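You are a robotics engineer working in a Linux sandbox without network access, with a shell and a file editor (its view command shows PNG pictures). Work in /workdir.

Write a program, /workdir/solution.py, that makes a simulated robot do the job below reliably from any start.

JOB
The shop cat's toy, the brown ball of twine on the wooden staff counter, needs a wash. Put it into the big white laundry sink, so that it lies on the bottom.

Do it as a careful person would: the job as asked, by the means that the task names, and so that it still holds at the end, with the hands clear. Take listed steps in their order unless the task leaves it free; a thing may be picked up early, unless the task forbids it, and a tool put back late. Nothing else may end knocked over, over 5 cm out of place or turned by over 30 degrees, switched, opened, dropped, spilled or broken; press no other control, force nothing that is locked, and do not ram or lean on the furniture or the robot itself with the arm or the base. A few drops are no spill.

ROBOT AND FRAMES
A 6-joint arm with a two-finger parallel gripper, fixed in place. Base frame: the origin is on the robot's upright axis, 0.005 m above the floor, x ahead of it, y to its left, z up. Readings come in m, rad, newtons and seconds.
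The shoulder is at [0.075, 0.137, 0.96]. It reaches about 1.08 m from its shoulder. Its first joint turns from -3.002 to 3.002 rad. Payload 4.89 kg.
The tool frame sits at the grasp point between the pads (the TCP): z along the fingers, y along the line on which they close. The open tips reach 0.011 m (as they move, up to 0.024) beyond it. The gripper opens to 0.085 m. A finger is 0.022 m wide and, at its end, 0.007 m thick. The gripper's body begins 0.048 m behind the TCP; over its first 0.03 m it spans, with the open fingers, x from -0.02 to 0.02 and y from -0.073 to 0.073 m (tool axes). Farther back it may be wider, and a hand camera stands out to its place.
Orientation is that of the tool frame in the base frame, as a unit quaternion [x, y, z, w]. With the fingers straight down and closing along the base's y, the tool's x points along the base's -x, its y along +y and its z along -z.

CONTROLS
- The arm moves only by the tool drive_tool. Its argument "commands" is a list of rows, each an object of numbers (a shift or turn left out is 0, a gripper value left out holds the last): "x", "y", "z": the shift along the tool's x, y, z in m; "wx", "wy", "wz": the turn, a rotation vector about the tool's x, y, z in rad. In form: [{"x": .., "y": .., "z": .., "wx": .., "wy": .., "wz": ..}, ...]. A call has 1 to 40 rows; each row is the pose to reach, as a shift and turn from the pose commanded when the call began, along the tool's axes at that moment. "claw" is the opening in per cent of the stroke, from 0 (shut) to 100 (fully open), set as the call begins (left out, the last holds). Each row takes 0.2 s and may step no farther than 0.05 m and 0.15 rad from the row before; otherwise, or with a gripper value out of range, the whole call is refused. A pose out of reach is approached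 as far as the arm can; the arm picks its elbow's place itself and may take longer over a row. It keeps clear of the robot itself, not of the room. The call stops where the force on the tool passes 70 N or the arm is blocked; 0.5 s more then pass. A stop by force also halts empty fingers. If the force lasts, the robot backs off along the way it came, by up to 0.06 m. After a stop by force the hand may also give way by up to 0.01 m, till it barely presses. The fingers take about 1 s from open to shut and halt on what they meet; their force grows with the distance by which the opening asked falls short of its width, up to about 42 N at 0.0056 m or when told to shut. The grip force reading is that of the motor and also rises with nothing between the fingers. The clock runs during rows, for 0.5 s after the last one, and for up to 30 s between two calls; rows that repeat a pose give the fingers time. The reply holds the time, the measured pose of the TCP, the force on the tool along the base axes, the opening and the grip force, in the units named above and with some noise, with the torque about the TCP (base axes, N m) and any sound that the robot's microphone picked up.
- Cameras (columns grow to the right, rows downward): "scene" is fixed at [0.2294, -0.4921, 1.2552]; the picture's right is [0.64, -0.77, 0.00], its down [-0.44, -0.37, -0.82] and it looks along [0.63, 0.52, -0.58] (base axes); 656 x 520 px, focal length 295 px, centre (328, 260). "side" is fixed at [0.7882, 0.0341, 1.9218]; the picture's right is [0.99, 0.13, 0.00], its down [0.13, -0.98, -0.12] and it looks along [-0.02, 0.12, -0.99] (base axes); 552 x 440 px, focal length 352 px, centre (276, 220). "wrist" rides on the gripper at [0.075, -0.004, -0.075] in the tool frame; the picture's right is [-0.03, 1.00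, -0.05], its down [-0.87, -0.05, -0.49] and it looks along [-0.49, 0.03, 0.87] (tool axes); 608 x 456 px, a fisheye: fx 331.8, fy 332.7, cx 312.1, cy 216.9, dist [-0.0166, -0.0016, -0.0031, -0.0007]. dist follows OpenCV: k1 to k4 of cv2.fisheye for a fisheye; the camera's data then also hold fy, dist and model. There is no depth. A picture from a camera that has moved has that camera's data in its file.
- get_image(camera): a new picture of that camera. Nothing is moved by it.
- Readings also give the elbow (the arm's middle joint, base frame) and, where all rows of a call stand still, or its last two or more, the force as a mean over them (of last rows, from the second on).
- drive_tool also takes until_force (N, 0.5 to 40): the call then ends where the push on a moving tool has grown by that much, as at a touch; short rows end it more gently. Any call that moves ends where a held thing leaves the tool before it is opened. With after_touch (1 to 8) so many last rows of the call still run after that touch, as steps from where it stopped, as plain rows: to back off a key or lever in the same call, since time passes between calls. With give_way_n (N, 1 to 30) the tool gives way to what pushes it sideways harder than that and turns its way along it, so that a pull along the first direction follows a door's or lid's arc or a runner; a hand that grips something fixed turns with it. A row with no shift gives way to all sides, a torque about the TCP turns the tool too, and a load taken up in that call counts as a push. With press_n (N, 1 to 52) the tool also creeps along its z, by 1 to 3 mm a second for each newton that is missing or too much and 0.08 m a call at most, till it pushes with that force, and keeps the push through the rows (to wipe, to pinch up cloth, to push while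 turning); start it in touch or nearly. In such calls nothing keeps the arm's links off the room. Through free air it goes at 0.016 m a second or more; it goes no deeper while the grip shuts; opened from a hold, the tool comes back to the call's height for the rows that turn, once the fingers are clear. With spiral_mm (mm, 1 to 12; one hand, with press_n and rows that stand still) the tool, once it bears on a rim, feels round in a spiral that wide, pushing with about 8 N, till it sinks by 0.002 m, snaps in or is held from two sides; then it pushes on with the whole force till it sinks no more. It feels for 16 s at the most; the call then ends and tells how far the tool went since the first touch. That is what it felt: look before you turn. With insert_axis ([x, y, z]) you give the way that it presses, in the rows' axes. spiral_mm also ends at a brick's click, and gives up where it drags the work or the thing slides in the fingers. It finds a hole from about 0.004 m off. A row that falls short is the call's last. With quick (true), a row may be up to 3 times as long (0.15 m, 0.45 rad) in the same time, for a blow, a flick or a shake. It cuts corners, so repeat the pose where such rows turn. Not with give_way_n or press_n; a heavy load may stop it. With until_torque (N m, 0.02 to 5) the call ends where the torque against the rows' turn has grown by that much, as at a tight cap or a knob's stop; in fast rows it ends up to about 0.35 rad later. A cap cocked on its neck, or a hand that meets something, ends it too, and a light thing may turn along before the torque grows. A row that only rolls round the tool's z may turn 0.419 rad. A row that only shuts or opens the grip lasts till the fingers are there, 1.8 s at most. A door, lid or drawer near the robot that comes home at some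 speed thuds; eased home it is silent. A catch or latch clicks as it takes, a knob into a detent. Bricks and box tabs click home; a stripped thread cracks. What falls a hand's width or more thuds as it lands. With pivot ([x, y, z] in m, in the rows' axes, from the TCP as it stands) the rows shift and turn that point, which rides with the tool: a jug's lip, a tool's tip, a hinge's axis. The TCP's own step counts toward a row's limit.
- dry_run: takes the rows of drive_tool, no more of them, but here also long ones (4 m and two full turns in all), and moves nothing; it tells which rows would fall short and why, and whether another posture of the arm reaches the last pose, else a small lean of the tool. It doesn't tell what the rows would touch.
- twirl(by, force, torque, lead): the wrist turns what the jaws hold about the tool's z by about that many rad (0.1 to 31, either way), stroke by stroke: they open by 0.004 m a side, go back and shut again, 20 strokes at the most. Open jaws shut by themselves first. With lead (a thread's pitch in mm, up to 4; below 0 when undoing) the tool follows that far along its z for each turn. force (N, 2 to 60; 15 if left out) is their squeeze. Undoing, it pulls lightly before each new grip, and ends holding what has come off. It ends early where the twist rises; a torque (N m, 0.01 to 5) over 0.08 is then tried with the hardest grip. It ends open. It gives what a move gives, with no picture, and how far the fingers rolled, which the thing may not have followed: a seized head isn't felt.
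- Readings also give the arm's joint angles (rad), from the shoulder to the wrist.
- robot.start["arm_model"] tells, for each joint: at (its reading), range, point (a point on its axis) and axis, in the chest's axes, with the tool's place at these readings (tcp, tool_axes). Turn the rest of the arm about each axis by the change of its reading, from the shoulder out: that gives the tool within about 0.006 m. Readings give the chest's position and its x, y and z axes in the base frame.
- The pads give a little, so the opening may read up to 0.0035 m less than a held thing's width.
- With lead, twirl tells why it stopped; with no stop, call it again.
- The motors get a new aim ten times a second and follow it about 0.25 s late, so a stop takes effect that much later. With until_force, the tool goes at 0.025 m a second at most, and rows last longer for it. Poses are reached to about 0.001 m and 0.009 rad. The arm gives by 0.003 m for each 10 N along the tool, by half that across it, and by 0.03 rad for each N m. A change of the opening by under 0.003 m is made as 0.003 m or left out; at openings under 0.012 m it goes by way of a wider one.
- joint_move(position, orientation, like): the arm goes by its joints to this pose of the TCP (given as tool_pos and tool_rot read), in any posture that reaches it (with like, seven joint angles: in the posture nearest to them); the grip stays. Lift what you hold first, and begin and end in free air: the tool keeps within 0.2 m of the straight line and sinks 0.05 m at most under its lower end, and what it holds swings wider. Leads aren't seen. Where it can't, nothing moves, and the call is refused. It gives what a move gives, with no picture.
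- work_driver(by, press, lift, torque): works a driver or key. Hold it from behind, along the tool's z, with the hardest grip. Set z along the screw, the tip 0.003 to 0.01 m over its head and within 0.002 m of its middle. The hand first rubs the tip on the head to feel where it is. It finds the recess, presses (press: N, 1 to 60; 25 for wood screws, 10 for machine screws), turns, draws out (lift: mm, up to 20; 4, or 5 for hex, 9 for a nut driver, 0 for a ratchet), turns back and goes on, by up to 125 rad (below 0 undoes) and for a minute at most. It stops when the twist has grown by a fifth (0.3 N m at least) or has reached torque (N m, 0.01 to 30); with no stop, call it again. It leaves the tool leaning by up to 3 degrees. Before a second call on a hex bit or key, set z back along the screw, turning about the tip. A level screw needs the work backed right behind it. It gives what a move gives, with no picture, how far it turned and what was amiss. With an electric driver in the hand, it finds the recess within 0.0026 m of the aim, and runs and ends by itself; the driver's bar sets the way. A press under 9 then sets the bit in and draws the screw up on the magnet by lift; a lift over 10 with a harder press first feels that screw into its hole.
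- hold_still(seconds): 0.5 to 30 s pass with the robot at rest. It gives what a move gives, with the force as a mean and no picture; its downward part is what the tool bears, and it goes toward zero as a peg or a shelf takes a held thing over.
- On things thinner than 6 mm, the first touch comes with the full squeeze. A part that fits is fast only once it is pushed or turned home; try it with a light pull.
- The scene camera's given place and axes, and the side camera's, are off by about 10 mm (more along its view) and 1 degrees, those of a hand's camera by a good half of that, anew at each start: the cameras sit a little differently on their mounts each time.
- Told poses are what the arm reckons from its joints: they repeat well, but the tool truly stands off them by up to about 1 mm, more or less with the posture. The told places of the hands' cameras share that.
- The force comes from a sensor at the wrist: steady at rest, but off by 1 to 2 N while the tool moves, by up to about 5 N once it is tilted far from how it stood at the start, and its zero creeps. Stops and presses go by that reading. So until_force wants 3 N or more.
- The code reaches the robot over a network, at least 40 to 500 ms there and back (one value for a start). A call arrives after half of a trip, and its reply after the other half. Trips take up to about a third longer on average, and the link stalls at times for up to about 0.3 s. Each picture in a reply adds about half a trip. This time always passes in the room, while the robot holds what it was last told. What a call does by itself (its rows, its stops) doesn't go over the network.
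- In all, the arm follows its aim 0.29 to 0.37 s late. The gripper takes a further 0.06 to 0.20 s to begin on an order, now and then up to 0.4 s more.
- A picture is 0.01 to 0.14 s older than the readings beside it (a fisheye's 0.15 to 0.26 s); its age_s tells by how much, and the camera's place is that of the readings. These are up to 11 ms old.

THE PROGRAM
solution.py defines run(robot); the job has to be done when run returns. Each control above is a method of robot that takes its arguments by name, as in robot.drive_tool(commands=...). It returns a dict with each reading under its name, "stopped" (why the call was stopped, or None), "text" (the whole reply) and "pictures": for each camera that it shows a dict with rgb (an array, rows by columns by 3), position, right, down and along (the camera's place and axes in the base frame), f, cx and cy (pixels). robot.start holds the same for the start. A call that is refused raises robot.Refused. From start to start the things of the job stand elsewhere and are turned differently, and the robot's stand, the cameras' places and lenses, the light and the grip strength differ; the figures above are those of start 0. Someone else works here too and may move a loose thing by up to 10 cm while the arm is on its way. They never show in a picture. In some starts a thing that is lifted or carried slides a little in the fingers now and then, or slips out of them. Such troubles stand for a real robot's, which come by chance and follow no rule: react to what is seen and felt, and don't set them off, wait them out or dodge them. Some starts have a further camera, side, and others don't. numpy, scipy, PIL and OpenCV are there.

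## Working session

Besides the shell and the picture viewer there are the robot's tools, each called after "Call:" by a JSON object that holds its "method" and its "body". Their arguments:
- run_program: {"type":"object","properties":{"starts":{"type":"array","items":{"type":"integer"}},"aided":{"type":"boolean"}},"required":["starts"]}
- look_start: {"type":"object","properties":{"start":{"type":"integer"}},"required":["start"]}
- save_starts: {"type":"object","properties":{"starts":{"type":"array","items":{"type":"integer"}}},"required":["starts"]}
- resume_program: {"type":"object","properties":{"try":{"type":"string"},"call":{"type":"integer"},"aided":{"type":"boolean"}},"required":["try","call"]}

Start 0 reads:
t: 0.0
tool_pos: [0.5547, 0.0794, 1.1131]
tool_rot: [-0.001, 1.0, 0.0, 0.0]
contact_force: [0.0, 0.0, 0.0]
wrist_torque: [0.0, 0.0, 0.0]
opening: 0.0853
grasp_force: 0.1
joint angles: [-0.112, -0.019, 0.0, 1.665, 1.648, 1.571, -0.113]
elbow: [0.0532, 0.0082, 1.385]
chest position: [-0.0001, 0.0001, 0.9601]
chest axes: [[1.0, 0.0003, 0.0], [-0.0003, 1.0, 0.0], [0.0, 0.0, 1.0]]
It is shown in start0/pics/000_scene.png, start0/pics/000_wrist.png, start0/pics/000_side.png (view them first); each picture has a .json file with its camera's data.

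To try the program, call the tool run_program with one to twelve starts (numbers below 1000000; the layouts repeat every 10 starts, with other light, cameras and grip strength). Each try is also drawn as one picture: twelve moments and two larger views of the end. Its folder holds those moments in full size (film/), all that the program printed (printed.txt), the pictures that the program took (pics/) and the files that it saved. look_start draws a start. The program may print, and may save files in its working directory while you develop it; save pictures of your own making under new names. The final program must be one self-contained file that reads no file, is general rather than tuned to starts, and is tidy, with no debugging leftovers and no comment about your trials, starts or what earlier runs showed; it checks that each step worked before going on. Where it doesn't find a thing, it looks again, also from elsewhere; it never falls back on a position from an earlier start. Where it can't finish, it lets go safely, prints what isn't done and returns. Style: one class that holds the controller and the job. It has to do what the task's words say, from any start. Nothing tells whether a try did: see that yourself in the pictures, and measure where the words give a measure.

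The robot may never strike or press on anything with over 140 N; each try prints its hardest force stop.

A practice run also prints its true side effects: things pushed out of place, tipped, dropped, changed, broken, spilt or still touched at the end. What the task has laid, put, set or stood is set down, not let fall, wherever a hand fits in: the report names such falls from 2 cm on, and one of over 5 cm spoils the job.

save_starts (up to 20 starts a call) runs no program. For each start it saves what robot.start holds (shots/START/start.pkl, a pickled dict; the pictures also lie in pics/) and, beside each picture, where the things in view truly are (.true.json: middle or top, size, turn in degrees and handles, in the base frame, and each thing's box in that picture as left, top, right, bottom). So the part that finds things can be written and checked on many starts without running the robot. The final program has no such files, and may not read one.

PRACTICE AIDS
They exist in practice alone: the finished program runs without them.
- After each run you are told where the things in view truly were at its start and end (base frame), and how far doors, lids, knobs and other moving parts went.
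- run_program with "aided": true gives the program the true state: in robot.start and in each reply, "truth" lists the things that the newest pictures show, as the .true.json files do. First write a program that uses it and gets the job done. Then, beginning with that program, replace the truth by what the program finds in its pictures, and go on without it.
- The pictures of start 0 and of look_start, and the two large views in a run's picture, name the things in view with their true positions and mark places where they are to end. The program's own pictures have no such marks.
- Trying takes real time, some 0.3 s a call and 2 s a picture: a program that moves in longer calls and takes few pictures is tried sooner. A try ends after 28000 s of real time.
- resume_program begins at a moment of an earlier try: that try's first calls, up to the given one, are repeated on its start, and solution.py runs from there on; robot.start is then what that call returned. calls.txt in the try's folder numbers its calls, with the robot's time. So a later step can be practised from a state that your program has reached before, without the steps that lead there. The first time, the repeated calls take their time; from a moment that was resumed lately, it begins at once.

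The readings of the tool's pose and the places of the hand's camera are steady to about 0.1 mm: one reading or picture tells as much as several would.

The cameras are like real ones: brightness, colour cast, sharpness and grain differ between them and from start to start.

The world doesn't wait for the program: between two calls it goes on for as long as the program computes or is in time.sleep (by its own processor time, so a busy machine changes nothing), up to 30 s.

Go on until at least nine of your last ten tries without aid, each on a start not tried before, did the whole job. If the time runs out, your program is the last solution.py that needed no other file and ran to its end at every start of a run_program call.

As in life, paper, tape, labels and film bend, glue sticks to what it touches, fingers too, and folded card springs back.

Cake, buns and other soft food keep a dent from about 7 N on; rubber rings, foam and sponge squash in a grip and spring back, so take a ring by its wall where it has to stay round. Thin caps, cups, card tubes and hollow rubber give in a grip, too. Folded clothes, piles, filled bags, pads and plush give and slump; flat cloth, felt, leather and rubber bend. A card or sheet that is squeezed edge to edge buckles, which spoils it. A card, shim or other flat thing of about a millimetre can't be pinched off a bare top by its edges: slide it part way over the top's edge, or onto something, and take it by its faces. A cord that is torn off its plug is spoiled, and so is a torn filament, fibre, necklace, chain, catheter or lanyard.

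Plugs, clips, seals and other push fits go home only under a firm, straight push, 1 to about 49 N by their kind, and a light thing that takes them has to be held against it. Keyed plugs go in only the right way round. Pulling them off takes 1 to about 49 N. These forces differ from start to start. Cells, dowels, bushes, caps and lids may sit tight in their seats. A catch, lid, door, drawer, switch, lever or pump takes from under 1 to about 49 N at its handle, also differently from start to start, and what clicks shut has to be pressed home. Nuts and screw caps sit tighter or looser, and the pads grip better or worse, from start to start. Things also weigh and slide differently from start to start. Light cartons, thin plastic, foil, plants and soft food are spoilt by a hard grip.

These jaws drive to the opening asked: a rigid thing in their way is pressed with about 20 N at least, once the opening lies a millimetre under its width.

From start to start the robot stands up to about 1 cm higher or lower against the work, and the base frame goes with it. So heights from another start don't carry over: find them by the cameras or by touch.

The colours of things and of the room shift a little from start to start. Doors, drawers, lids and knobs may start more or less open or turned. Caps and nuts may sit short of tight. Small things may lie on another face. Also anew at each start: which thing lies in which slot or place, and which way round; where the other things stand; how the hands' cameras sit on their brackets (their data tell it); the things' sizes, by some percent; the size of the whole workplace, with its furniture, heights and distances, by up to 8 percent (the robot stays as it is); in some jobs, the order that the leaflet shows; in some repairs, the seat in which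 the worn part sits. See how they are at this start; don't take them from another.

```bash
cd /workdir; ls -laR . | head -50; for f in start0/pics/*.json; do echo $f; cat $f; echo; done
```

```text
.:
total 16
drwxr-xr-x  4 agent agent 4096 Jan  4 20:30 .
drwxr-xr-x 22 root  root  4096 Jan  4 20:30 ..
drwxr-xr-x  2 agent agent 4096 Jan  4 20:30 pics
drwxr-xr-x  3 agent agent 4096 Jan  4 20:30 start0

./pics:
total 8
drwxr-xr-x 2 agent agent 4096 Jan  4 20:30 .
drwxr-xr-x 4 agent agent 4096 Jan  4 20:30 ..

./start0:
total 12
drwxr-xr-x 3 agent agent 4096 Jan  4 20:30 .
drwxr-xr-x 4 agent agent 4096 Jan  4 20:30 ..
drwxr-xr-x 2 agent agent 4096 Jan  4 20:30 pics

./start0/pics:
total 1028
drwxr-xr-x 2 agent agent   4096 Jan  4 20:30 .
drwxr-xr-x 3 agent agent   4096 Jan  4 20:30 ..
-rw-r--r-- 1 agent agent    198 Jan  1  1970 000_scene.json
-rw-r--r-- 1 agent agent 416132 Jan  1  1970 000_scene.png
-rw-r--r-- 1 agent agent    197 Jan  1  1970 000_side.json
-rw-r--r-- 1 agent agent 321483 Jan  1  1970 000_side.png
-rw-r--r-- 1 agent agent    276 Jan  1  1970 000_wrist.json
-rw-r--r-- 1 agent agent 288127 Jan  1  1970 000_wrist.png
start0/pics/000_scene.json
{"position": [0.2294, -0.4921, 1.2552], "right": [0.6416, -0.767, 0.0], "down": [-0.4414, -0.3692, -0.8178], "along": [0.6273, 0.5247, -0.5755], "f": 294.8, "cx": 328.0, "cy": 260.0, "age_s": 0.097}
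start0/pics/000_side.json
{"position": [0.7882, 0.0341, 1.9218], "right": [0.9914, 0.1307, 0.0], "down": [0.1297, -0.9843, -0.1199], "along": [-0.0157, 0.1188, -0.9928], "f": 352.0, "cx": 276.0, "cy": 220.0, "age_s": 0.058}
start0/pics/000_wrist.json
{"position": [0.4808, 0.0754, 1.1877], "right": [0.0318, 0.9982, 0.0504], "down": [0.872, -0.0524, 0.4867], "along": [0.4884, 0.0285, -0.8721], "f": 331.8, "cx": 312.1, "cy": 216.9, "fy": 332.7, "dist": [-0.0166, -0.0016, -0.0031, -0.0007], "model": "fisheye", "age_s": 0.242}
```

View /workdir/start0/pics/000_scene.png

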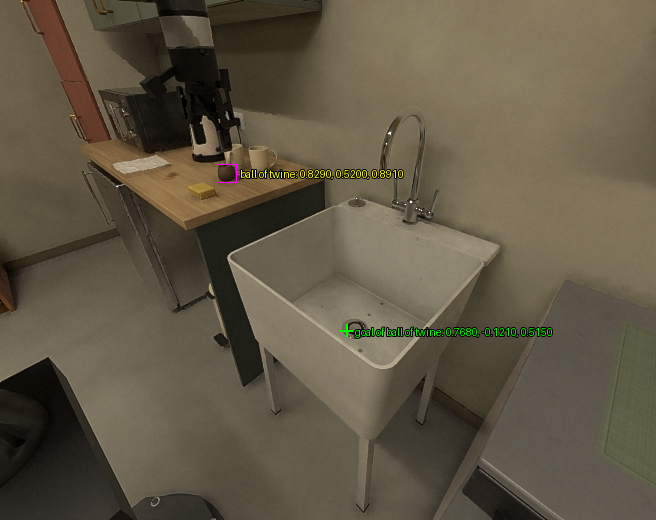

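View /workdir/start0/pics/000_wrist.png

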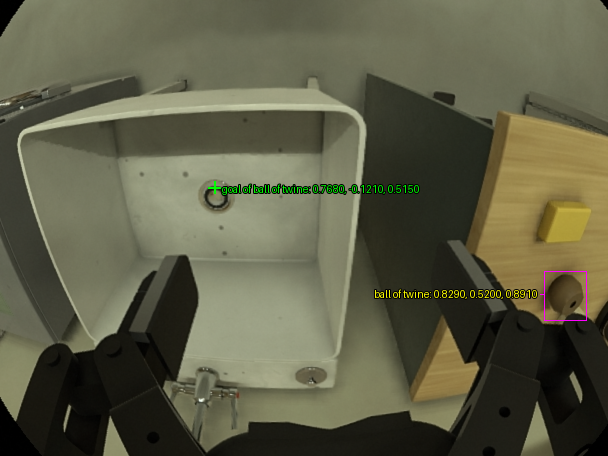

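View /workdir/start0/pics/000_side.png

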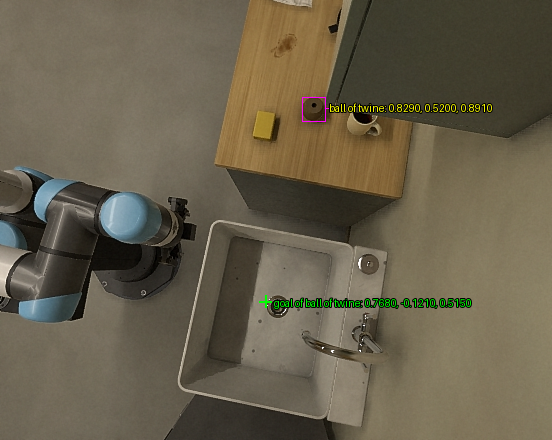

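Call:
{"method": "save_starts", "body": {"starts": [0,1,2,3,4,5,6,7,8,9,10,11,12,13,14,15,16,17,18,19]}}

```text
shots/0: start.pkl, pics/000_scene.true.json, pics/000_wrist.true.json, pics/000_side.true.json
shots/1: start.pkl, pics/000_scene.true.json, pics/000_wrist.true.json, pics/000_side.true.json
shots/2: start.pkl, pics/000_scene.true.json, pics/000_wrist.true.json, pics/000_side.true.json
shots/3: start.pkl, pics/000_scene.true.json, pics/000_wrist.true.json, pics/000_side.true.json
shots/4: start.pkl, pics/000_scene.true.json, pics/000_wrist.true.json, pics/000_side.true.json
shots/5: start.pkl, pics/000_scene.true.json, pics/000_wrist.true.json, pics/000_side.true.json
shots/6: start.pkl, pics/000_scene.true.json, pics/000_wrist.true.json, pics/000_side.true.json
shots/7: start.pkl, pics/000_scene.true.json, pics/000_wrist.true.json, pics/000_side.true.json
shots/8: start.pkl, pics/000_scene.true.json, pics/000_wrist.true.json, pics/000_side.true.json
shots/9: start.pkl, pics/000_scene.true.json, pics/000_wrist.true.json, pics/000_side.true.json
shots/10: start.pkl, pics/000_scene.true.json, pics/000_wrist.true.json, pics/000_side.true.json
shots/11: start.pkl, pics/000_scene.true.json, pics/000_wrist.true.json, pics/000_side.true.json
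shots/12: start.pkl, pics/000_scene.true.json, pics/000_wrist.true.json, pics/000_side.true.json
shots/13: start.pkl, pics/000_scene.true.json, pics/000_wrist.true.json, pics/000_side.true.json
shots/14: start.pkl, pics/000_scene.true.json, pics/000_wrist.true.json, pics/000_side.true.json
shots/15: start.pkl, pics/000_scene.true.json, pics/000_wrist.true.json, pics/000_side.true.json
shots/16: start.pkl, pics/000_scene.true.json, pics/000_wrist.true.json, pics/000_side.true.json
shots/17: start.pkl, pics/000_scene.true.json, pics/000_wrist.true.json, pics/000_side.true.json
shots/18: start.pkl, pics/000_scene.true.json, pics/000_wrist.true.json, pics/000_side.true.json
shots/19: start.pkl, pics/000_scene.true.json, pics/000_wrist.true.json, pics/000_side.true.json
```

```bash
cd /workdir; ls shots shots/0 shots/0/pics; for f in shots/0/pics/*.true.json; do echo $f; cat $f; echo; done; python3 -c "
import pickle
d=pickle.load(open('shots/0/start.pkl','rb'))
for k,v in d.items():
    if k=='pictures':
        for c,p in v.items(): print(c,{a:(b if a!='rgb' else b.shape) for a,b in p.items()})
    else: print(k,v)
"; nproc; python3 -c "import cv2,scipy,numpy;print(cv2.__version__,scipy.__version__,numpy.__version__)"; pip list 2>/dev/null
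```

```text
shots:
0
1
10
11
12
13
14
15
16
17
18
19
2
3
4
5
6
7
8
9

shots/0:
pics
start.pkl

shots/0/pics:
000_scene.json
000_scene.png
000_scene.true.json
000_side.json
000_side.png
000_side.true.json
000_wrist.json
000_wrist.png
000_wrist.true.json
shots/0/pics/000_scene.true.json
{"time_s": 0.0, "things": [{"name": "ball of twine", "centre": [0.829, 0.52, 0.891], "size": [0.067, 0.067, 0.053], "yaw": -55.0, "tilt": 0, "foot_top_z": [0.864, 0.917], "box": [217, 164, 236, 182]}, {"name": "laundry tub inside", "top": [0.768, -0.121, 0.515], "size": [0.476, 0.41], "yaw": -94.0}]}
shots/0/pics/000_side.true.json
{"time_s": 0.0, "things": [{"name": "ball of twine", "centre": [0.829, 0.52, 0.891], "size": [0.067, 0.067, 0.053], "yaw": -55.0, "tilt": 0, "foot_top_z": [0.864, 0.917], "box": [302, 97, 325, 121]}, {"name": "laundry tub inside", "top": [0.768, -0.121, 0.515], "size": [0.476, 0.41], "yaw": -94.0}]}
shots/0/pics/000_wrist.true.json
{"time_s": 0.0, "things": [{"name": "ball of twine", "centre": [0.829, 0.52, 0.891], "size": [0.067, 0.067, 0.053], "yaw": -55.0, "tilt": 0, "foot_top_z": [0.864, 0.917], "box": [544, 271, 586, 320]}, {"name": "laundry tub inside", "top": [0.768, -0.121, 0.515], "size": [0.476, 0.41], "yaw": -94.0}]}
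stopped None
text t: 0.0
tool_pos: [0.5547, 0.0794, 1.1131]
tool_rot: [-0.001, 1.0, 0.0, 0.0]
contact_force: [0.0, 0.0, 0.0]
wrist_torque: [0.0, 0.0, 0.0]
opening: 0.0853
grasp_force: 0.1
joint angles: [-0.112, -0.019, 0.0, 1.665, 1.648, 1.571, -0.113]
elbow: [0.0532, 0.0082, 1.385]
chest position: [-0.0001, 0.0001, 0.9601]
chest axes: [[1.0, 0.0003, 0.0], [-0.0003, 1.0, 0.0], [0.0, 0.0, 1.0]]
t 0.0
tool_pos [0.5547, 0.0794, 1.1131]
tool_rot [-0.001, 1.0, 0.0, 0.0]
contact_force [0.0, 0.0, 0.0]
wrist_torque [0.0, 0.0, 0.0]
opening 0.0853
grasp_force 0.1
joint angles [-0.112, -0.019, 0.0, 1.665, 1.648, 1.571, -0.113]
elbow [0.0532, 0.0082, 1.385]
chest position [-0.0001, 0.0001, 0.9601]
chest axes [[1.0, 0.0003, 0.0], [-0.0003, 1.0, 0.0], [0.0, 0.0, 1.0]]
scene {'position': array([ 0.2294, -0.4921,  1.2552]), 'right': array([ 0.6416, -0.767 ,  0.    ]), 'down': array([-0.4414, -0.3692, -0.8178]), 'along': array([ 0.6273,  0.5247, -0.5755]), 'f': 294.8, 'cx': 328.0, 'cy': 260.0, 'age_s': 0.097, 'rgb': (520, 656, 3)}
wrist {'position': array([0.4808, 0.0754, 1.1877]), 'right': array([0.0318, 0.9982, 0.0504]), 'down': array([ 0.872 , -0.0524,  0.4867]), 'along': array([ 0.4884,  0.0285, -0.8721]), 'f': 331.8, 'cx': 312.1, 'cy': 216.9, 'fy': 332.7, 'dist': array([-0.0166, -0.0016, -0.0031, -0.0007]), 'model': 'fisheye', 'age_s': 0.242, 'rgb': (456, 608, 3)}
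side {'position': array([0.7882, 0.0341, 1.9218]), 'right': array([0.9914, 0.1307, 0.    ]), 'down': array([ 0.1297, -0.9843, -0.1199]), 'along': array([-0.0157,  0.1188, -0.9928]), 'f': 352.0, 'cx': 276.0, 'cy': 220.0, 'age_s': 0.058, 'rgb': (440, 552, 3)}
arm_model {'at': [-0.11188, -0.0192, 0.0, 1.66592, 1.64707, 1.57097, -0.11275], 'range': [[-2.96706, 2.96706], [-1.65806, 1.95477], [0.0, 0.0], [0.03491, 2.86234], [-1.15192, 4.76475], [-2.96706, 2.96706], [-3.05433, 3.05433]], 'point': [[0.06, 0.0, 0.0], [0.0754, 0.1371, 0.0], [0.0754, 0.1371, 0.0], [0.0526, 0.0079, 0.4249], [0.4411, -0.0358, 0.3952], [0.4553, 0.0904, 0.3952], [0.5547, 0.0793, 0.2953]], 'axis': [[0.0, 0.0, 1.0], [0.1117, 0.9937, 0.0], [0.0, 0.0, 0.0], [0.1117, 0.9937, 0.0], [-0.1117, -0.9937, 0.0], [-0.9937, 0.1117, -0.0005], [0.0005, -0.0002, -1.0]], 'slides': [False, False, False, False, False, False, False], 'tcp': [0.5548, 0.0792, 0.1532], 'tool_axes': [[-1.0, -0.0008, -0.0005], [-0.0008, 1.0, -0.0002], [0.0005, -0.0002, -1.0]]}
2
4.12.0 1.16.1 2.3.5
```

```bash
cd /workdir; cat > summ.py <<'E'
import pickle,json,sys,glob,numpy as np
from PIL import Image
ids=[int(a) for a in sys.argv[1:]]
for i in ids:
    d=pickle.load(open(f'shots/{i}/start.pkl','rb'))
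    t=json.load(open(f'shots/{i}/pics/000_scene.true.json'))['things']
    print(i,d['tool_pos'],d['tool_rot'],d['chest position'],list(d['pictures']))
    for c,p in d['pictures'].items(): print('    ',c,p['position'],p['along'],p['f'],p['rgb'].shape)
    for x in t: print('    ',x)
E
python3 summ.py $(seq 0 19)
cat > mont.py <<'E'
import sys
from PIL import Image, ImageDraw
out=sys.argv[1]; cols=int(sys.argv[2]); W=int(sys.argv[3]); fs=sys.argv[4:]
H=int(W*0.78)
rows=(len(fs)+cols-1)//cols
M=Image.new('RGB',(cols*W,rows*H))
for k,f in enumerate(fs):
    im=Image.open(f).convert('RGB'); s=min(W/im.width,H/im.height); im=im.resize((int(im.width*s),int(im.height*s)),Image.LANCZOS)
    ImageDraw.Draw(im).text((3,3),f[-40:],fill=(255,255,0))
    M.paste(im,((k%cols)*W,(k//cols)*H))
M.save(out)
E
mkdir -p v; for c in scene side wrist; do python3 mont.py v/$c.png 4 500 $(for i in $(seq 0 11); do echo shots/$i/pics/000_$c.png; done); done
```

```text
0 [0.5547, 0.0794, 1.1131] [-0.001, 1.0, 0.0, 0.0] [-0.0001, 0.0001, 0.9601] ['scene', 'wrist', 'side']
     scene [ 0.2294 -0.4921  1.2552] [ 0.6273  0.5247 -0.5755] 294.8 (520, 656, 3)
     wrist [0.4808 0.0754 1.1877] [ 0.4884  0.0285 -0.8721] 331.8 (456, 608, 3)
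     side [0.7882 0.0341 1.9218] [-0.0157  0.1188 -0.9928] 352.0 (440, 552, 3)
     {'name': 'ball of twine', 'centre': [0.829, 0.52, 0.891], 'size': [0.067, 0.067, 0.053], 'yaw': -55.0, 'tilt': 0, 'foot_top_z': [0.864, 0.917], 'box': [217, 164, 236, 182]}
     {'name': 'laundry tub inside', 'top': [0.768, -0.121, 0.515], 'size': [0.476, 0.41], 'yaw': -94.0}
1 [0.196, 0.3352, 1.2781] [0.0, 1.0, 0.0, 0.001] [-0.0002, 0.0, 0.9599] ['scene', 'wrist', 'side']
     scene [0.0566 0.6451 1.5087] [ 0.4362 -0.3238 -0.8396] 259.7 (520, 656, 3)
     wrist [0.1155 0.3343 1.3546] [ 0.4662  0.0622 -0.8825] 320.1 (456, 608, 3)
     side [0.4327 0.5453 2.0265] [ 0.0248 -0.0254 -0.9994] 379.8 (440, 552, 3)
     {'name': 'ball of twine', 'centre': [0.528, 0.929, 1.011], 'size': [0.076, 0.076, 0.059], 'yaw': -1.0, 'tilt': 0, 'foot_top_z': [0.981, 1.04], 'box': [52, 288, 106, 327]}
     {'name': 'laundry tub inside', 'top': [0.614, 0.409, 0.586], 'size': [0.538, 0.463], 'yaw': -93.0}
2 [0.5922, -0.097, 1.1262] [0.0, 1.0, 0.0, 0.0] [-0.0002, -0.0001, 0.96] ['scene', 'wrist', 'side']
     scene [ 0.0595 -0.4914  1.2604] [ 0.6313  0.5706 -0.5252] 285.9 (520, 656, 3)
     wrist [ 0.5103 -0.102   1.2031] [ 0.4634 -0.0497 -0.8848] 345.8 (456, 608, 3)
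     side [0.4433 0.0351 1.8288] [ 0.1875  0.2003 -0.9616] 459.0 (440, 552, 3)
     {'name': 'ball of twine', 'centre': [0.747, 0.39, 0.895], 'size': [0.069, 0.069, 0.049], 'yaw': 65.0, 'tilt': 0, 'foot_top_z': [0.87, 0.919], 'box': [272, 183, 290, 199]}
     {'name': 'laundry tub inside', 'top': [0.717, -0.069, 0.521], 'size': [0.475, 0.409], 'yaw': -93.0}
     {'name': 'tap spout', 'centre': [0.928, -0.079, 1.068], 'handles': [[0.823, -0.074, 1.034]], 'moves': 'turns', 'axis': [0.0, 0.0, 1.0], 'pivot': [1.001, -0.082, 0.899], 'now': 0.0, 'shut_open': [0.0, 60.0], 'box': [392, 129, 434, 206]}
3 [0.451, 0.0784, 1.1911] [0.0, 1.0, 0.0, 0.0] [0.0002, 0.0, 0.96] ['scene', 'wrist', 'side']
     scene [ 0.2246 -0.6422  1.4776] [ 0.3072  0.5153 -0.8001] 226.0 (520, 656, 3)
     wrist [0.3749 0.0728 1.2671] [ 0.3699 -0.0378 -0.9283] 350.4 (456, 608, 3)
     side [ 0.4529 -0.3623  2.0005] [ 0.1938 -0.1552 -0.9687] 493.9 (440, 552, 3)
     {'name': 'ball of twine', 'centre': [0.976, -0.481, 0.972], 'size': [0.07, 0.07, 0.053], 'yaw': -161.0, 'tilt': 0, 'foot_top_z': [0.946, 0.999], 'box': [491, 207, 520, 231]}
     {'name': 'laundry tub inside', 'top': [0.436, -0.635, 0.565], 'size': [0.519, 0.447], 'yaw': -138.0}
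4 [0.5565, -0.0651, 1.1596] [0.0, 1.0, 0.0, 0.0] [-0.0001, 0.0001, 0.9602] ['scene', 'wrist', 'side']
     scene [0.4003 0.4887 1.4053] [ 0.0188 -0.7504 -0.6607] 299.6 (520, 656, 3)
     wrist [ 0.4721 -0.0588  1.2378] [ 0.4498 -0.0663 -0.8906] 314.9 (456, 608, 3)
     side [ 0.6362 -0.0596  1.887 ] [-0.1052 -0.0763 -0.9915] 540.7 (440, 552, 3)
     {'name': 'ball of twine', 'centre': [0.726, 0.042, 0.88], 'size': [0.068, 0.068, 0.052], 'yaw': -47.0, 'tilt': 0, 'foot_top_z': [0.854, 0.906], 'box': [173, 285, 207, 317]}
     {'name': 'laundry tub inside', 'top': [0.478, -0.506, 0.509], 'size': [0.469, 0.404], 'yaw': -134.0}
     {'name': 'sponge', 'centre': [0.783, -0.023, 0.868], 'corners': [[0.792, 0.024, 0.869], [0.736, -0.034, 0.869], [0.774, -0.071, 0.869], [0.83, -0.013, 0.869]], 'top_z': 0.881, 'box': [156, 268, 200, 302]}
5 [0.572, 0.0803, 1.1136] [0.0, 1.0, 0.0, 0.001] [0.0001, 0.0001, 0.96] ['scene', 'wrist', 'side']
     scene [ 0.4069 -0.4951  1.4023] [ 0.459   0.3204 -0.8287] 219.8 (520, 656, 3)
     wrist [0.4933 0.0753 1.1914] [ 0.3724  0.0331 -0.9275] 320.8 (456, 608, 3)
     side [ 0.6295 -0.121   1.8983] [ 0.0961 -0.0885 -0.9914] 558.1 (440, 552, 3)
     {'name': 'ball of twine', 'centre': [0.986, -0.054, 0.878], 'size': [0.064, 0.064, 0.052], 'yaw': -39.0, 'tilt': 0, 'foot_top_z': [0.852, 0.904], 'box': [313, 168, 330, 188]}
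     {'name': 'laundry tub inside', 'top': [0.568, -0.477, 0.509], 'size': [0.467, 0.402], 'yaw': -131.0}
     {'name': 'sponge', 'centre': [0.846, 0.017, 0.866], 'corners': [[0.853, 0.065, 0.868], [0.8, 0.004, 0.868], [0.84, -0.03, 0.868], [0.892, 0.03, 0.868]], 'top_z': 0.88, 'box': [274, 183, 293, 205]}
6 [0.4461, -0.1605, 1.2477] [0.0, 1.0, -0.001, -0.001] [-0.0, 0.0002, 0.96] ['scene', 'wrist', 'side']
     scene [0.2223 0.4864 1.3555] [ 0.1565 -0.9057 -0.394 ] 290.1 (520, 656, 3)
     wrist [ 0.3686 -0.1619  1.3208] [ 0.4944  0.0553 -0.8675] 332.7 (456, 608, 3)
     side [ 0.4047 -0.2626  2.0389] [ 0.22   -0.1069 -0.9696] 549.2 (440, 552, 3)
     {'name': 'ball of twine', 'centre': [0.926, -0.165, 1.01], 'size': [0.075, 0.075, 0.058], 'yaw': 179.0, 'tilt': 0, 'foot_top_z': [0.981, 1.04], 'box': [114, 259, 147, 285]}
     {'name': 'laundry tub inside', 'top': [0.499, -0.625, 0.587], 'size': [0.537, 0.462], 'yaw': -133.0}
7 [0.5512, -0.1629, 1.1207] [0.0, 1.0, 0.0, 0.0] [-0.0001, 0.0001, 0.96] ['scene', 'wrist', 'side']
     scene [0.4011 0.4861 1.2776] [ 0.0737 -0.9207 -0.3834] 311.9 (520, 656, 3)
     wrist [ 0.4722 -0.1571  1.1948] [ 0.4693  0.0212 -0.8828] 321.8 (456, 608, 3)
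     side [ 0.319  -0.412   1.8994] [ 0.3375  0.0153 -0.9412] 393.6 (440, 552, 3)
     {'name': 'ball of twine', 'centre': [0.955, -0.19, 0.915], 'size': [0.062, 0.062, 0.05], 'yaw': 57.0, 'tilt': 0, 'foot_top_z': [0.89, 0.94], 'box': [115, 272, 145, 298]}
     {'name': 'laundry tub inside', 'top': [0.479, -0.589, 0.531], 'size': [0.489, 0.421], 'yaw': -140.0}
     {'name': 'sponge', 'centre': [0.846, -0.121, 0.905], 'corners': [[0.861, -0.073, 0.906], [0.797, -0.127, 0.906], [0.832, -0.169, 0.906], [0.896, -0.115, 0.906]], 'top_z': 0.919, 'box': [133, 290, 179, 320]}
8 [0.2707, -0.2766, 1.2866] [0.003, 1.0, -0.001, 0.001] [0.0001, 0.0001, 0.96] ['scene', 'wrist', 'side']
     scene [ 0.4003 -0.642   1.5074] [ 0.017   0.5331 -0.8459] 219.8 (520, 656, 3)
     wrist [ 0.1865 -0.2782  1.3652] [ 0.4627 -0.0312 -0.886 ] 336.6 (456, 608, 3)
     side [ 0.4353 -0.2653  2.0819] [ 0.1773 -0.092  -0.9798] 504.5 (440, 552, 3)
     {'name': 'ball of twine', 'centre': [0.962, -0.163, 1.01], 'size': [0.076, 0.076, 0.061], 'yaw': 43.0, 'tilt': 0, 'foot_top_z': [0.98, 1.041], 'box': [485, 201, 518, 228]}
     {'name': 'laundry tub inside', 'top': [0.441, -0.65, 0.584], 'size': [0.54, 0.465], 'yaw': -139.0}
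9 [0.4608, -0.3771, 1.1212] [-0.001, 1.0, 0.0, 0.0] [0.0001, -0.0001, 0.96] ['scene', 'wrist', 'side']
     scene [0.4006 0.4876 1.4359] [ 0.0382 -0.8256 -0.5629] 280.4 (520, 656, 3)
     wrist [ 0.3819 -0.373   1.1994] [ 0.4209  0.0212 -0.9069] 337.2 (456, 608, 3)
     side [ 0.5884 -0.5705  1.8926] [-0.047   0.3826 -0.9227] 510.7 (440, 552, 3)
     {'name': 'ball of twine', 'centre': [0.731, -0.044, 0.916], 'size': [0.068, 0.068, 0.052], 'yaw': 66.0, 'tilt': 0, 'foot_top_z': [0.89, 0.942], 'box': [201, 293, 230, 321]}
     {'name': 'laundry tub inside', 'top': [0.51, -0.498, 0.531], 'size': [0.489, 0.421], 'yaw': -133.0}
     {'name': 'tap spout', 'centre': [0.67, -0.645, 1.094], 'handles': [[0.59, -0.571, 1.058]], 'moves': 'turns', 'axis': [0.0, 0.0, 1.0], 'pivot': [0.725, -0.696, 0.919], 'now': 0.0, 'shut_open': [0.0, 60.0], 'box': [263, 149, 297, 209]}
10 [0.5556, -0.0787, 1.1025] [-0.001, 1.0, 0.0, 0.001] [-0.0001, -0.0001, 0.9599] ['scene', 'wrist', 'side']
     scene [ 0.0619 -0.4951  1.4158] [ 0.783   0.3278 -0.5285] 316.5 (520, 656, 3)
     wrist [ 0.4763 -0.0785  1.179 ] [ 0.4781 -0.0507 -0.8769] 348.5 (456, 608, 3)
     side [0.669  0.5349 2.2055] [ 0.0326 -0.2415 -0.9699] 604.4 (440, 552, 3)
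     {'name': 'ball of twine', 'centre': [0.829, 0.52, 0.891], 'size': [0.067, 0.067, 0.053], 'yaw': -55.0, 'tilt': 0, 'foot_top_z': [0.864, 0.917], 'box': [151, 215, 172, 233]}
     {'name': 'laundry tub inside', 'top': [0.768, -0.121, 0.515], 'size': [0.476, 0.41], 'yaw': -94.0}
     {'name': 'tap spout', 'centre': [0.98, -0.134, 1.063], 'handles': [[0.874, -0.127, 1.028]], 'moves': 'turns', 'axis': [0.0, 0.0, 1.0], 'pivot': [1.053, -0.139, 0.893], 'now': 0.0, 'shut_open': [0.0, 60.0], 'box': [316, 166, 347, 232]}
11 [-0.0601, 0.3834, 1.31] [0.001, 1.0, 0.001, 0.0] [-0.0, -0.0, 0.9599] ['scene', 'wrist', 'side']
     scene [0.0534 0.6436 1.5081] [ 0.2252 -0.4235 -0.8774] 219.8 (520, 656, 3)
     wrist [-0.1374  0.3897  1.3844] [ 0.4931  0.0053 -0.8699] 327.4 (456, 608, 3)
     side [0.8361 0.4161 2.0113] [-0.4339  0.2107 -0.876 ] 464.7 (440, 552, 3)
     {'name': 'ball of twine', 'centre': [0.528, 0.929, 1.011], 'size': [0.076, 0.076, 0.059], 'yaw': -1.0, 'tilt': 0, 'foot_top_z': [0.981, 1.04], 'box': [7, 373, 76, 420]}
     {'name': 'laundry tub inside', 'top': [0.614, 0.409, 0.586], 'size': [0.538, 0.463], 'yaw': -93.0}
12 [0.5125, -0.2273, 1.1536] [0.0, 1.0, 0.0, 0.0] [0.0001, 0.0002, 0.96] ['scene', 'wrist', 'side']
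     scene [ 0.0599 -0.6441  1.4185] [ 0.6568  0.3908 -0.6449] 278.5 (520, 656, 3)
     wrist [ 0.4354 -0.2327  1.2276] [ 0.3774 -0.0681 -0.9235] 328.1 (456, 608, 3)
     side [0.4195 0.1381 1.8197] [ 0.2353 -0.0523 -0.9705] 460.8 (440, 552, 3)
     {'name': 'ball of twine', 'centre': [0.747, 0.39, 0.895], 'size': [0.069, 0.069, 0.049], 'yaw': 65.0, 'tilt': 0, 'foot_top_z': [0.87, 0.919], 'box': [192, 175, 211, 191]}
     {'name': 'laundry tub inside', 'top': [0.717, -0.069, 0.521], 'size': [0.475, 0.409], 'yaw': -93.0}
     {'name': 'tap spout', 'centre': [0.928, -0.079, 1.068], 'handles': [[0.823, -0.074, 1.034]], 'moves': 'turns', 'axis': [0.0, 0.0, 1.0], 'pivot': [1.001, -0.082, 0.899], 'now': 0.0, 'shut_open': [0.0, 60.0], 'box': [295, 126, 329, 188]}
13 [0.1752, -0.4607, 1.1908] [0.002, 1.0, -0.001, 0.0] [0.0, -0.0002, 0.96] ['scene', 'wrist', 'side']
     scene [ 0.2227 -0.642   1.4772] [ 0.1809  0.5347 -0.8255] 261.0 (520, 656, 3)
     wrist [ 0.0954 -0.4633  1.2646] [ 0.352   0.0562 -0.9343] 344.7 (456, 608, 3)
     side [ 0.5087 -0.2479  1.9139] [ 0.0953 -0.2877 -0.953 ] 423.5 (440, 552, 3)
     {'name': 'ball of twine', 'centre': [0.975, -0.481, 0.972], 'size': [0.07, 0.07, 0.053], 'yaw': -161.0, 'tilt': 0, 'foot_top_z': [0.946, 0.999], 'box': [576, 225, 619, 256]}
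     {'name': 'laundry tub inside', 'top': [0.435, -0.635, 0.565], 'size': [0.519, 0.447], 'yaw': -138.0}
14 [0.5262, 0.0018, 1.0987] [0.001, 1.0, 0.0, 0.001] [-0.0001, 0.0001, 0.9599] ['scene', 'wrist', 'side']
     scene [0.2275 0.4885 1.249 ] [ 0.4979 -0.7593 -0.4189] 330.2 (520, 656, 3)
     wrist [0.4477 0.0074 1.1711] [ 0.364  -0.0358 -0.9307] 325.3 (456, 608, 3)
     side [0.7015 0.1016 1.8269] [-0.1835 -0.2196 -0.9582] 580.5 (440, 552, 3)
     {'name': 'ball of twine', 'centre': [0.727, 0.042, 0.88], 'size': [0.068, 0.068, 0.052], 'yaw': -47.0, 'tilt': 0, 'foot_top_z': [0.854, 0.906], 'box': [239, 272, 271, 303]}
     {'name': 'laundry tub inside', 'top': [0.478, -0.506, 0.509], 'size': [0.469, 0.404], 'yaw': -134.0}
     {'name': 'sponge', 'centre': [0.783, -0.024, 0.868], 'corners': [[0.792, 0.024, 0.869], [0.736, -0.034, 0.869], [0.774, -0.071, 0.869], [0.83, -0.013, 0.869]], 'top_z': 0.881, 'box': [240, 264, 275, 282]}
15 [0.5054, 0.0275, 1.1498] [0.0, 1.0, 0.0, 0.0] [0.0001, 0.0001, 0.9603] ['scene', 'wrist', 'side']
     scene [0.4088 0.6387 1.2501] [ 0.5809 -0.7507 -0.3145] 269.2 (520, 656, 3)
     wrist [0.4281 0.0346 1.2245] [ 0.4248  0.0621 -0.9031] 331.1 (456, 608, 3)
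     side [ 0.4406 -0.3353  1.894 ] [ 0.2855  0.0554 -0.9568] 413.5 (440, 552, 3)
     {'name': 'ball of twine', 'centre': [0.986, -0.054, 0.878], 'size': [0.064, 0.064, 0.052], 'yaw': -39.0, 'tilt': 0, 'foot_top_z': [0.852, 0.904], 'box': [312, 269, 330, 288]}
     {'name': 'laundry tub inside', 'top': [0.568, -0.477, 0.509], 'size': [0.467, 0.402], 'yaw': -131.0}
     {'name': 'sponge', 'centre': [0.846, 0.017, 0.866], 'corners': [[0.853, 0.065, 0.868], [0.8, 0.004, 0.868], [0.84, -0.03, 0.868], [0.892, 0.03, 0.868]], 'top_z': 0.88, 'box': [327, 291, 356, 308]}
16 [0.3872, -0.0269, 1.3161] [-0.001, 1.0, 0.0, 0.0] [-0.0001, -0.0001, 0.96] ['scene', 'wrist', 'side']
     scene [0.2285 0.4877 1.3592] [ 0.5637 -0.8131 -0.1454] 259.7 (520, 656, 3)
     wrist [ 0.3031 -0.0312  1.3938] [ 0.466   0.0339 -0.8842] 341.5 (456, 608, 3)
     side [ 0.5625 -0.0203  2.0398] [ 0.1361 -0.2852 -0.9487] 604.4 (440, 552, 3)
     {'name': 'ball of twine', 'centre': [0.926, -0.165, 1.01], 'size': [0.075, 0.075, 0.058], 'yaw': 179.0, 'tilt': 0, 'foot_top_z': [0.981, 1.04], 'box': [256, 310, 277, 331]}
     {'name': 'laundry tub inside', 'top': [0.499, -0.625, 0.587], 'size': [0.537, 0.462], 'yaw': -133.0}
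17 [0.6106, 0.0659, 1.1679] [-0.001, 1.0, 0.002, 0.0] [0.0001, 0.0, 0.9598] ['scene', 'wrist', 'side']
     scene [0.2265 0.6365 1.2816] [ 0.4296 -0.8952 -0.1184] 263.1 (520, 656, 3)
     wrist [0.5366 0.0623 1.2443] [ 0.5009  0.0179 -0.8653] 312.3 (456, 608, 3)
     side [ 0.2375 -0.4103  1.9187] [ 0.3855  0.0052 -0.9227] 404.1 (440, 552, 3)
     {'name': 'ball of twine', 'centre': [0.955, -0.19, 0.915], 'size': [0.062, 0.062, 0.05], 'yaw': 57.0, 'tilt': 0, 'foot_top_z': [0.89, 0.94], 'box': [248, 311, 264, 326]}
     {'name': 'laundry tub inside', 'top': [0.479, -0.589, 0.531], 'size': [0.489, 0.421], 'yaw': -140.0}
     {'name': 'sponge', 'centre': [0.846, -0.121, 0.905], 'corners': [[0.861, -0.073, 0.906], [0.797, -0.127, 0.906], [0.832, -0.169, 0.906], [0.896, -0.115, 0.906]], 'top_z': 0.919, 'box': [254, 324, 278, 338]}
18 [0.4832, -0.2934, 1.2222] [0.0, 1.0, 0.001, 0.0] [0.0001, -0.0, 0.9599] ['scene', 'wrist', 'side']
     scene [ 0.2254 -0.4962  1.5066] [ 0.3582  0.2525 -0.8988] 247.0 (520, 656, 3)
     wrist [ 0.4051 -0.2998  1.2974] [ 0.4943 -0.0404 -0.8683] 354.9 (456, 608, 3)
     side [ 0.7668 -0.3436  2.0636] [-0.0062 -0.0075 -1.    ] 472.1 (440, 552, 3)
     {'name': 'ball of twine', 'centre': [0.962, -0.163, 1.01], 'size': [0.076, 0.076, 0.061], 'yaw': 43.0, 'tilt': 0, 'foot_top_z': [0.98, 1.041], 'box': [361, 90, 385, 120]}
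     {'name': 'laundry tub inside', 'top': [0.441, -0.65, 0.584], 'size': [0.54, 0.465], 'yaw': -139.0}
19 [0.5549, -0.0765, 1.1949] [0.0, 1.0, 0.0, 0.0] [0.0003, -0.0, 0.96] ['scene', 'wrist', 'side']
     scene [0.4064 0.4883 1.4375] [ 0.4272 -0.7772 -0.4621] 264.9 (520, 656, 3)
     wrist [ 0.4771 -0.0797  1.2717] [ 0.4002  0.0642 -0.9142] 343.1 (456, 608, 3)
     side [ 0.5407 -0.6745  1.8636] [-0.005   0.4428 -0.8966] 525.3 (440, 552, 3)
     {'name': 'ball of twine', 'centre': [0.731, -0.044, 0.916], 'size': [0.068, 0.068, 0.052], 'yaw': 66.0, 'tilt': 0, 'foot_top_z': [0.89, 0.942], 'box': [305, 303, 329, 328]}
     {'name': 'laundry tub inside', 'top': [0.51, -0.498, 0.531], 'size': [0.489, 0.421], 'yaw': -133.0}
     {'name': 'sponge', 'centre': [0.815, 0.013, 0.905], 'corners': [[0.823, 0.062, 0.906], [0.766, 0.001, 0.906], [0.806, -0.036, 0.906], [0.863, 0.025, 0.906]], 'top_z': 0.919, 'box': [267, 308, 300, 332]}
```

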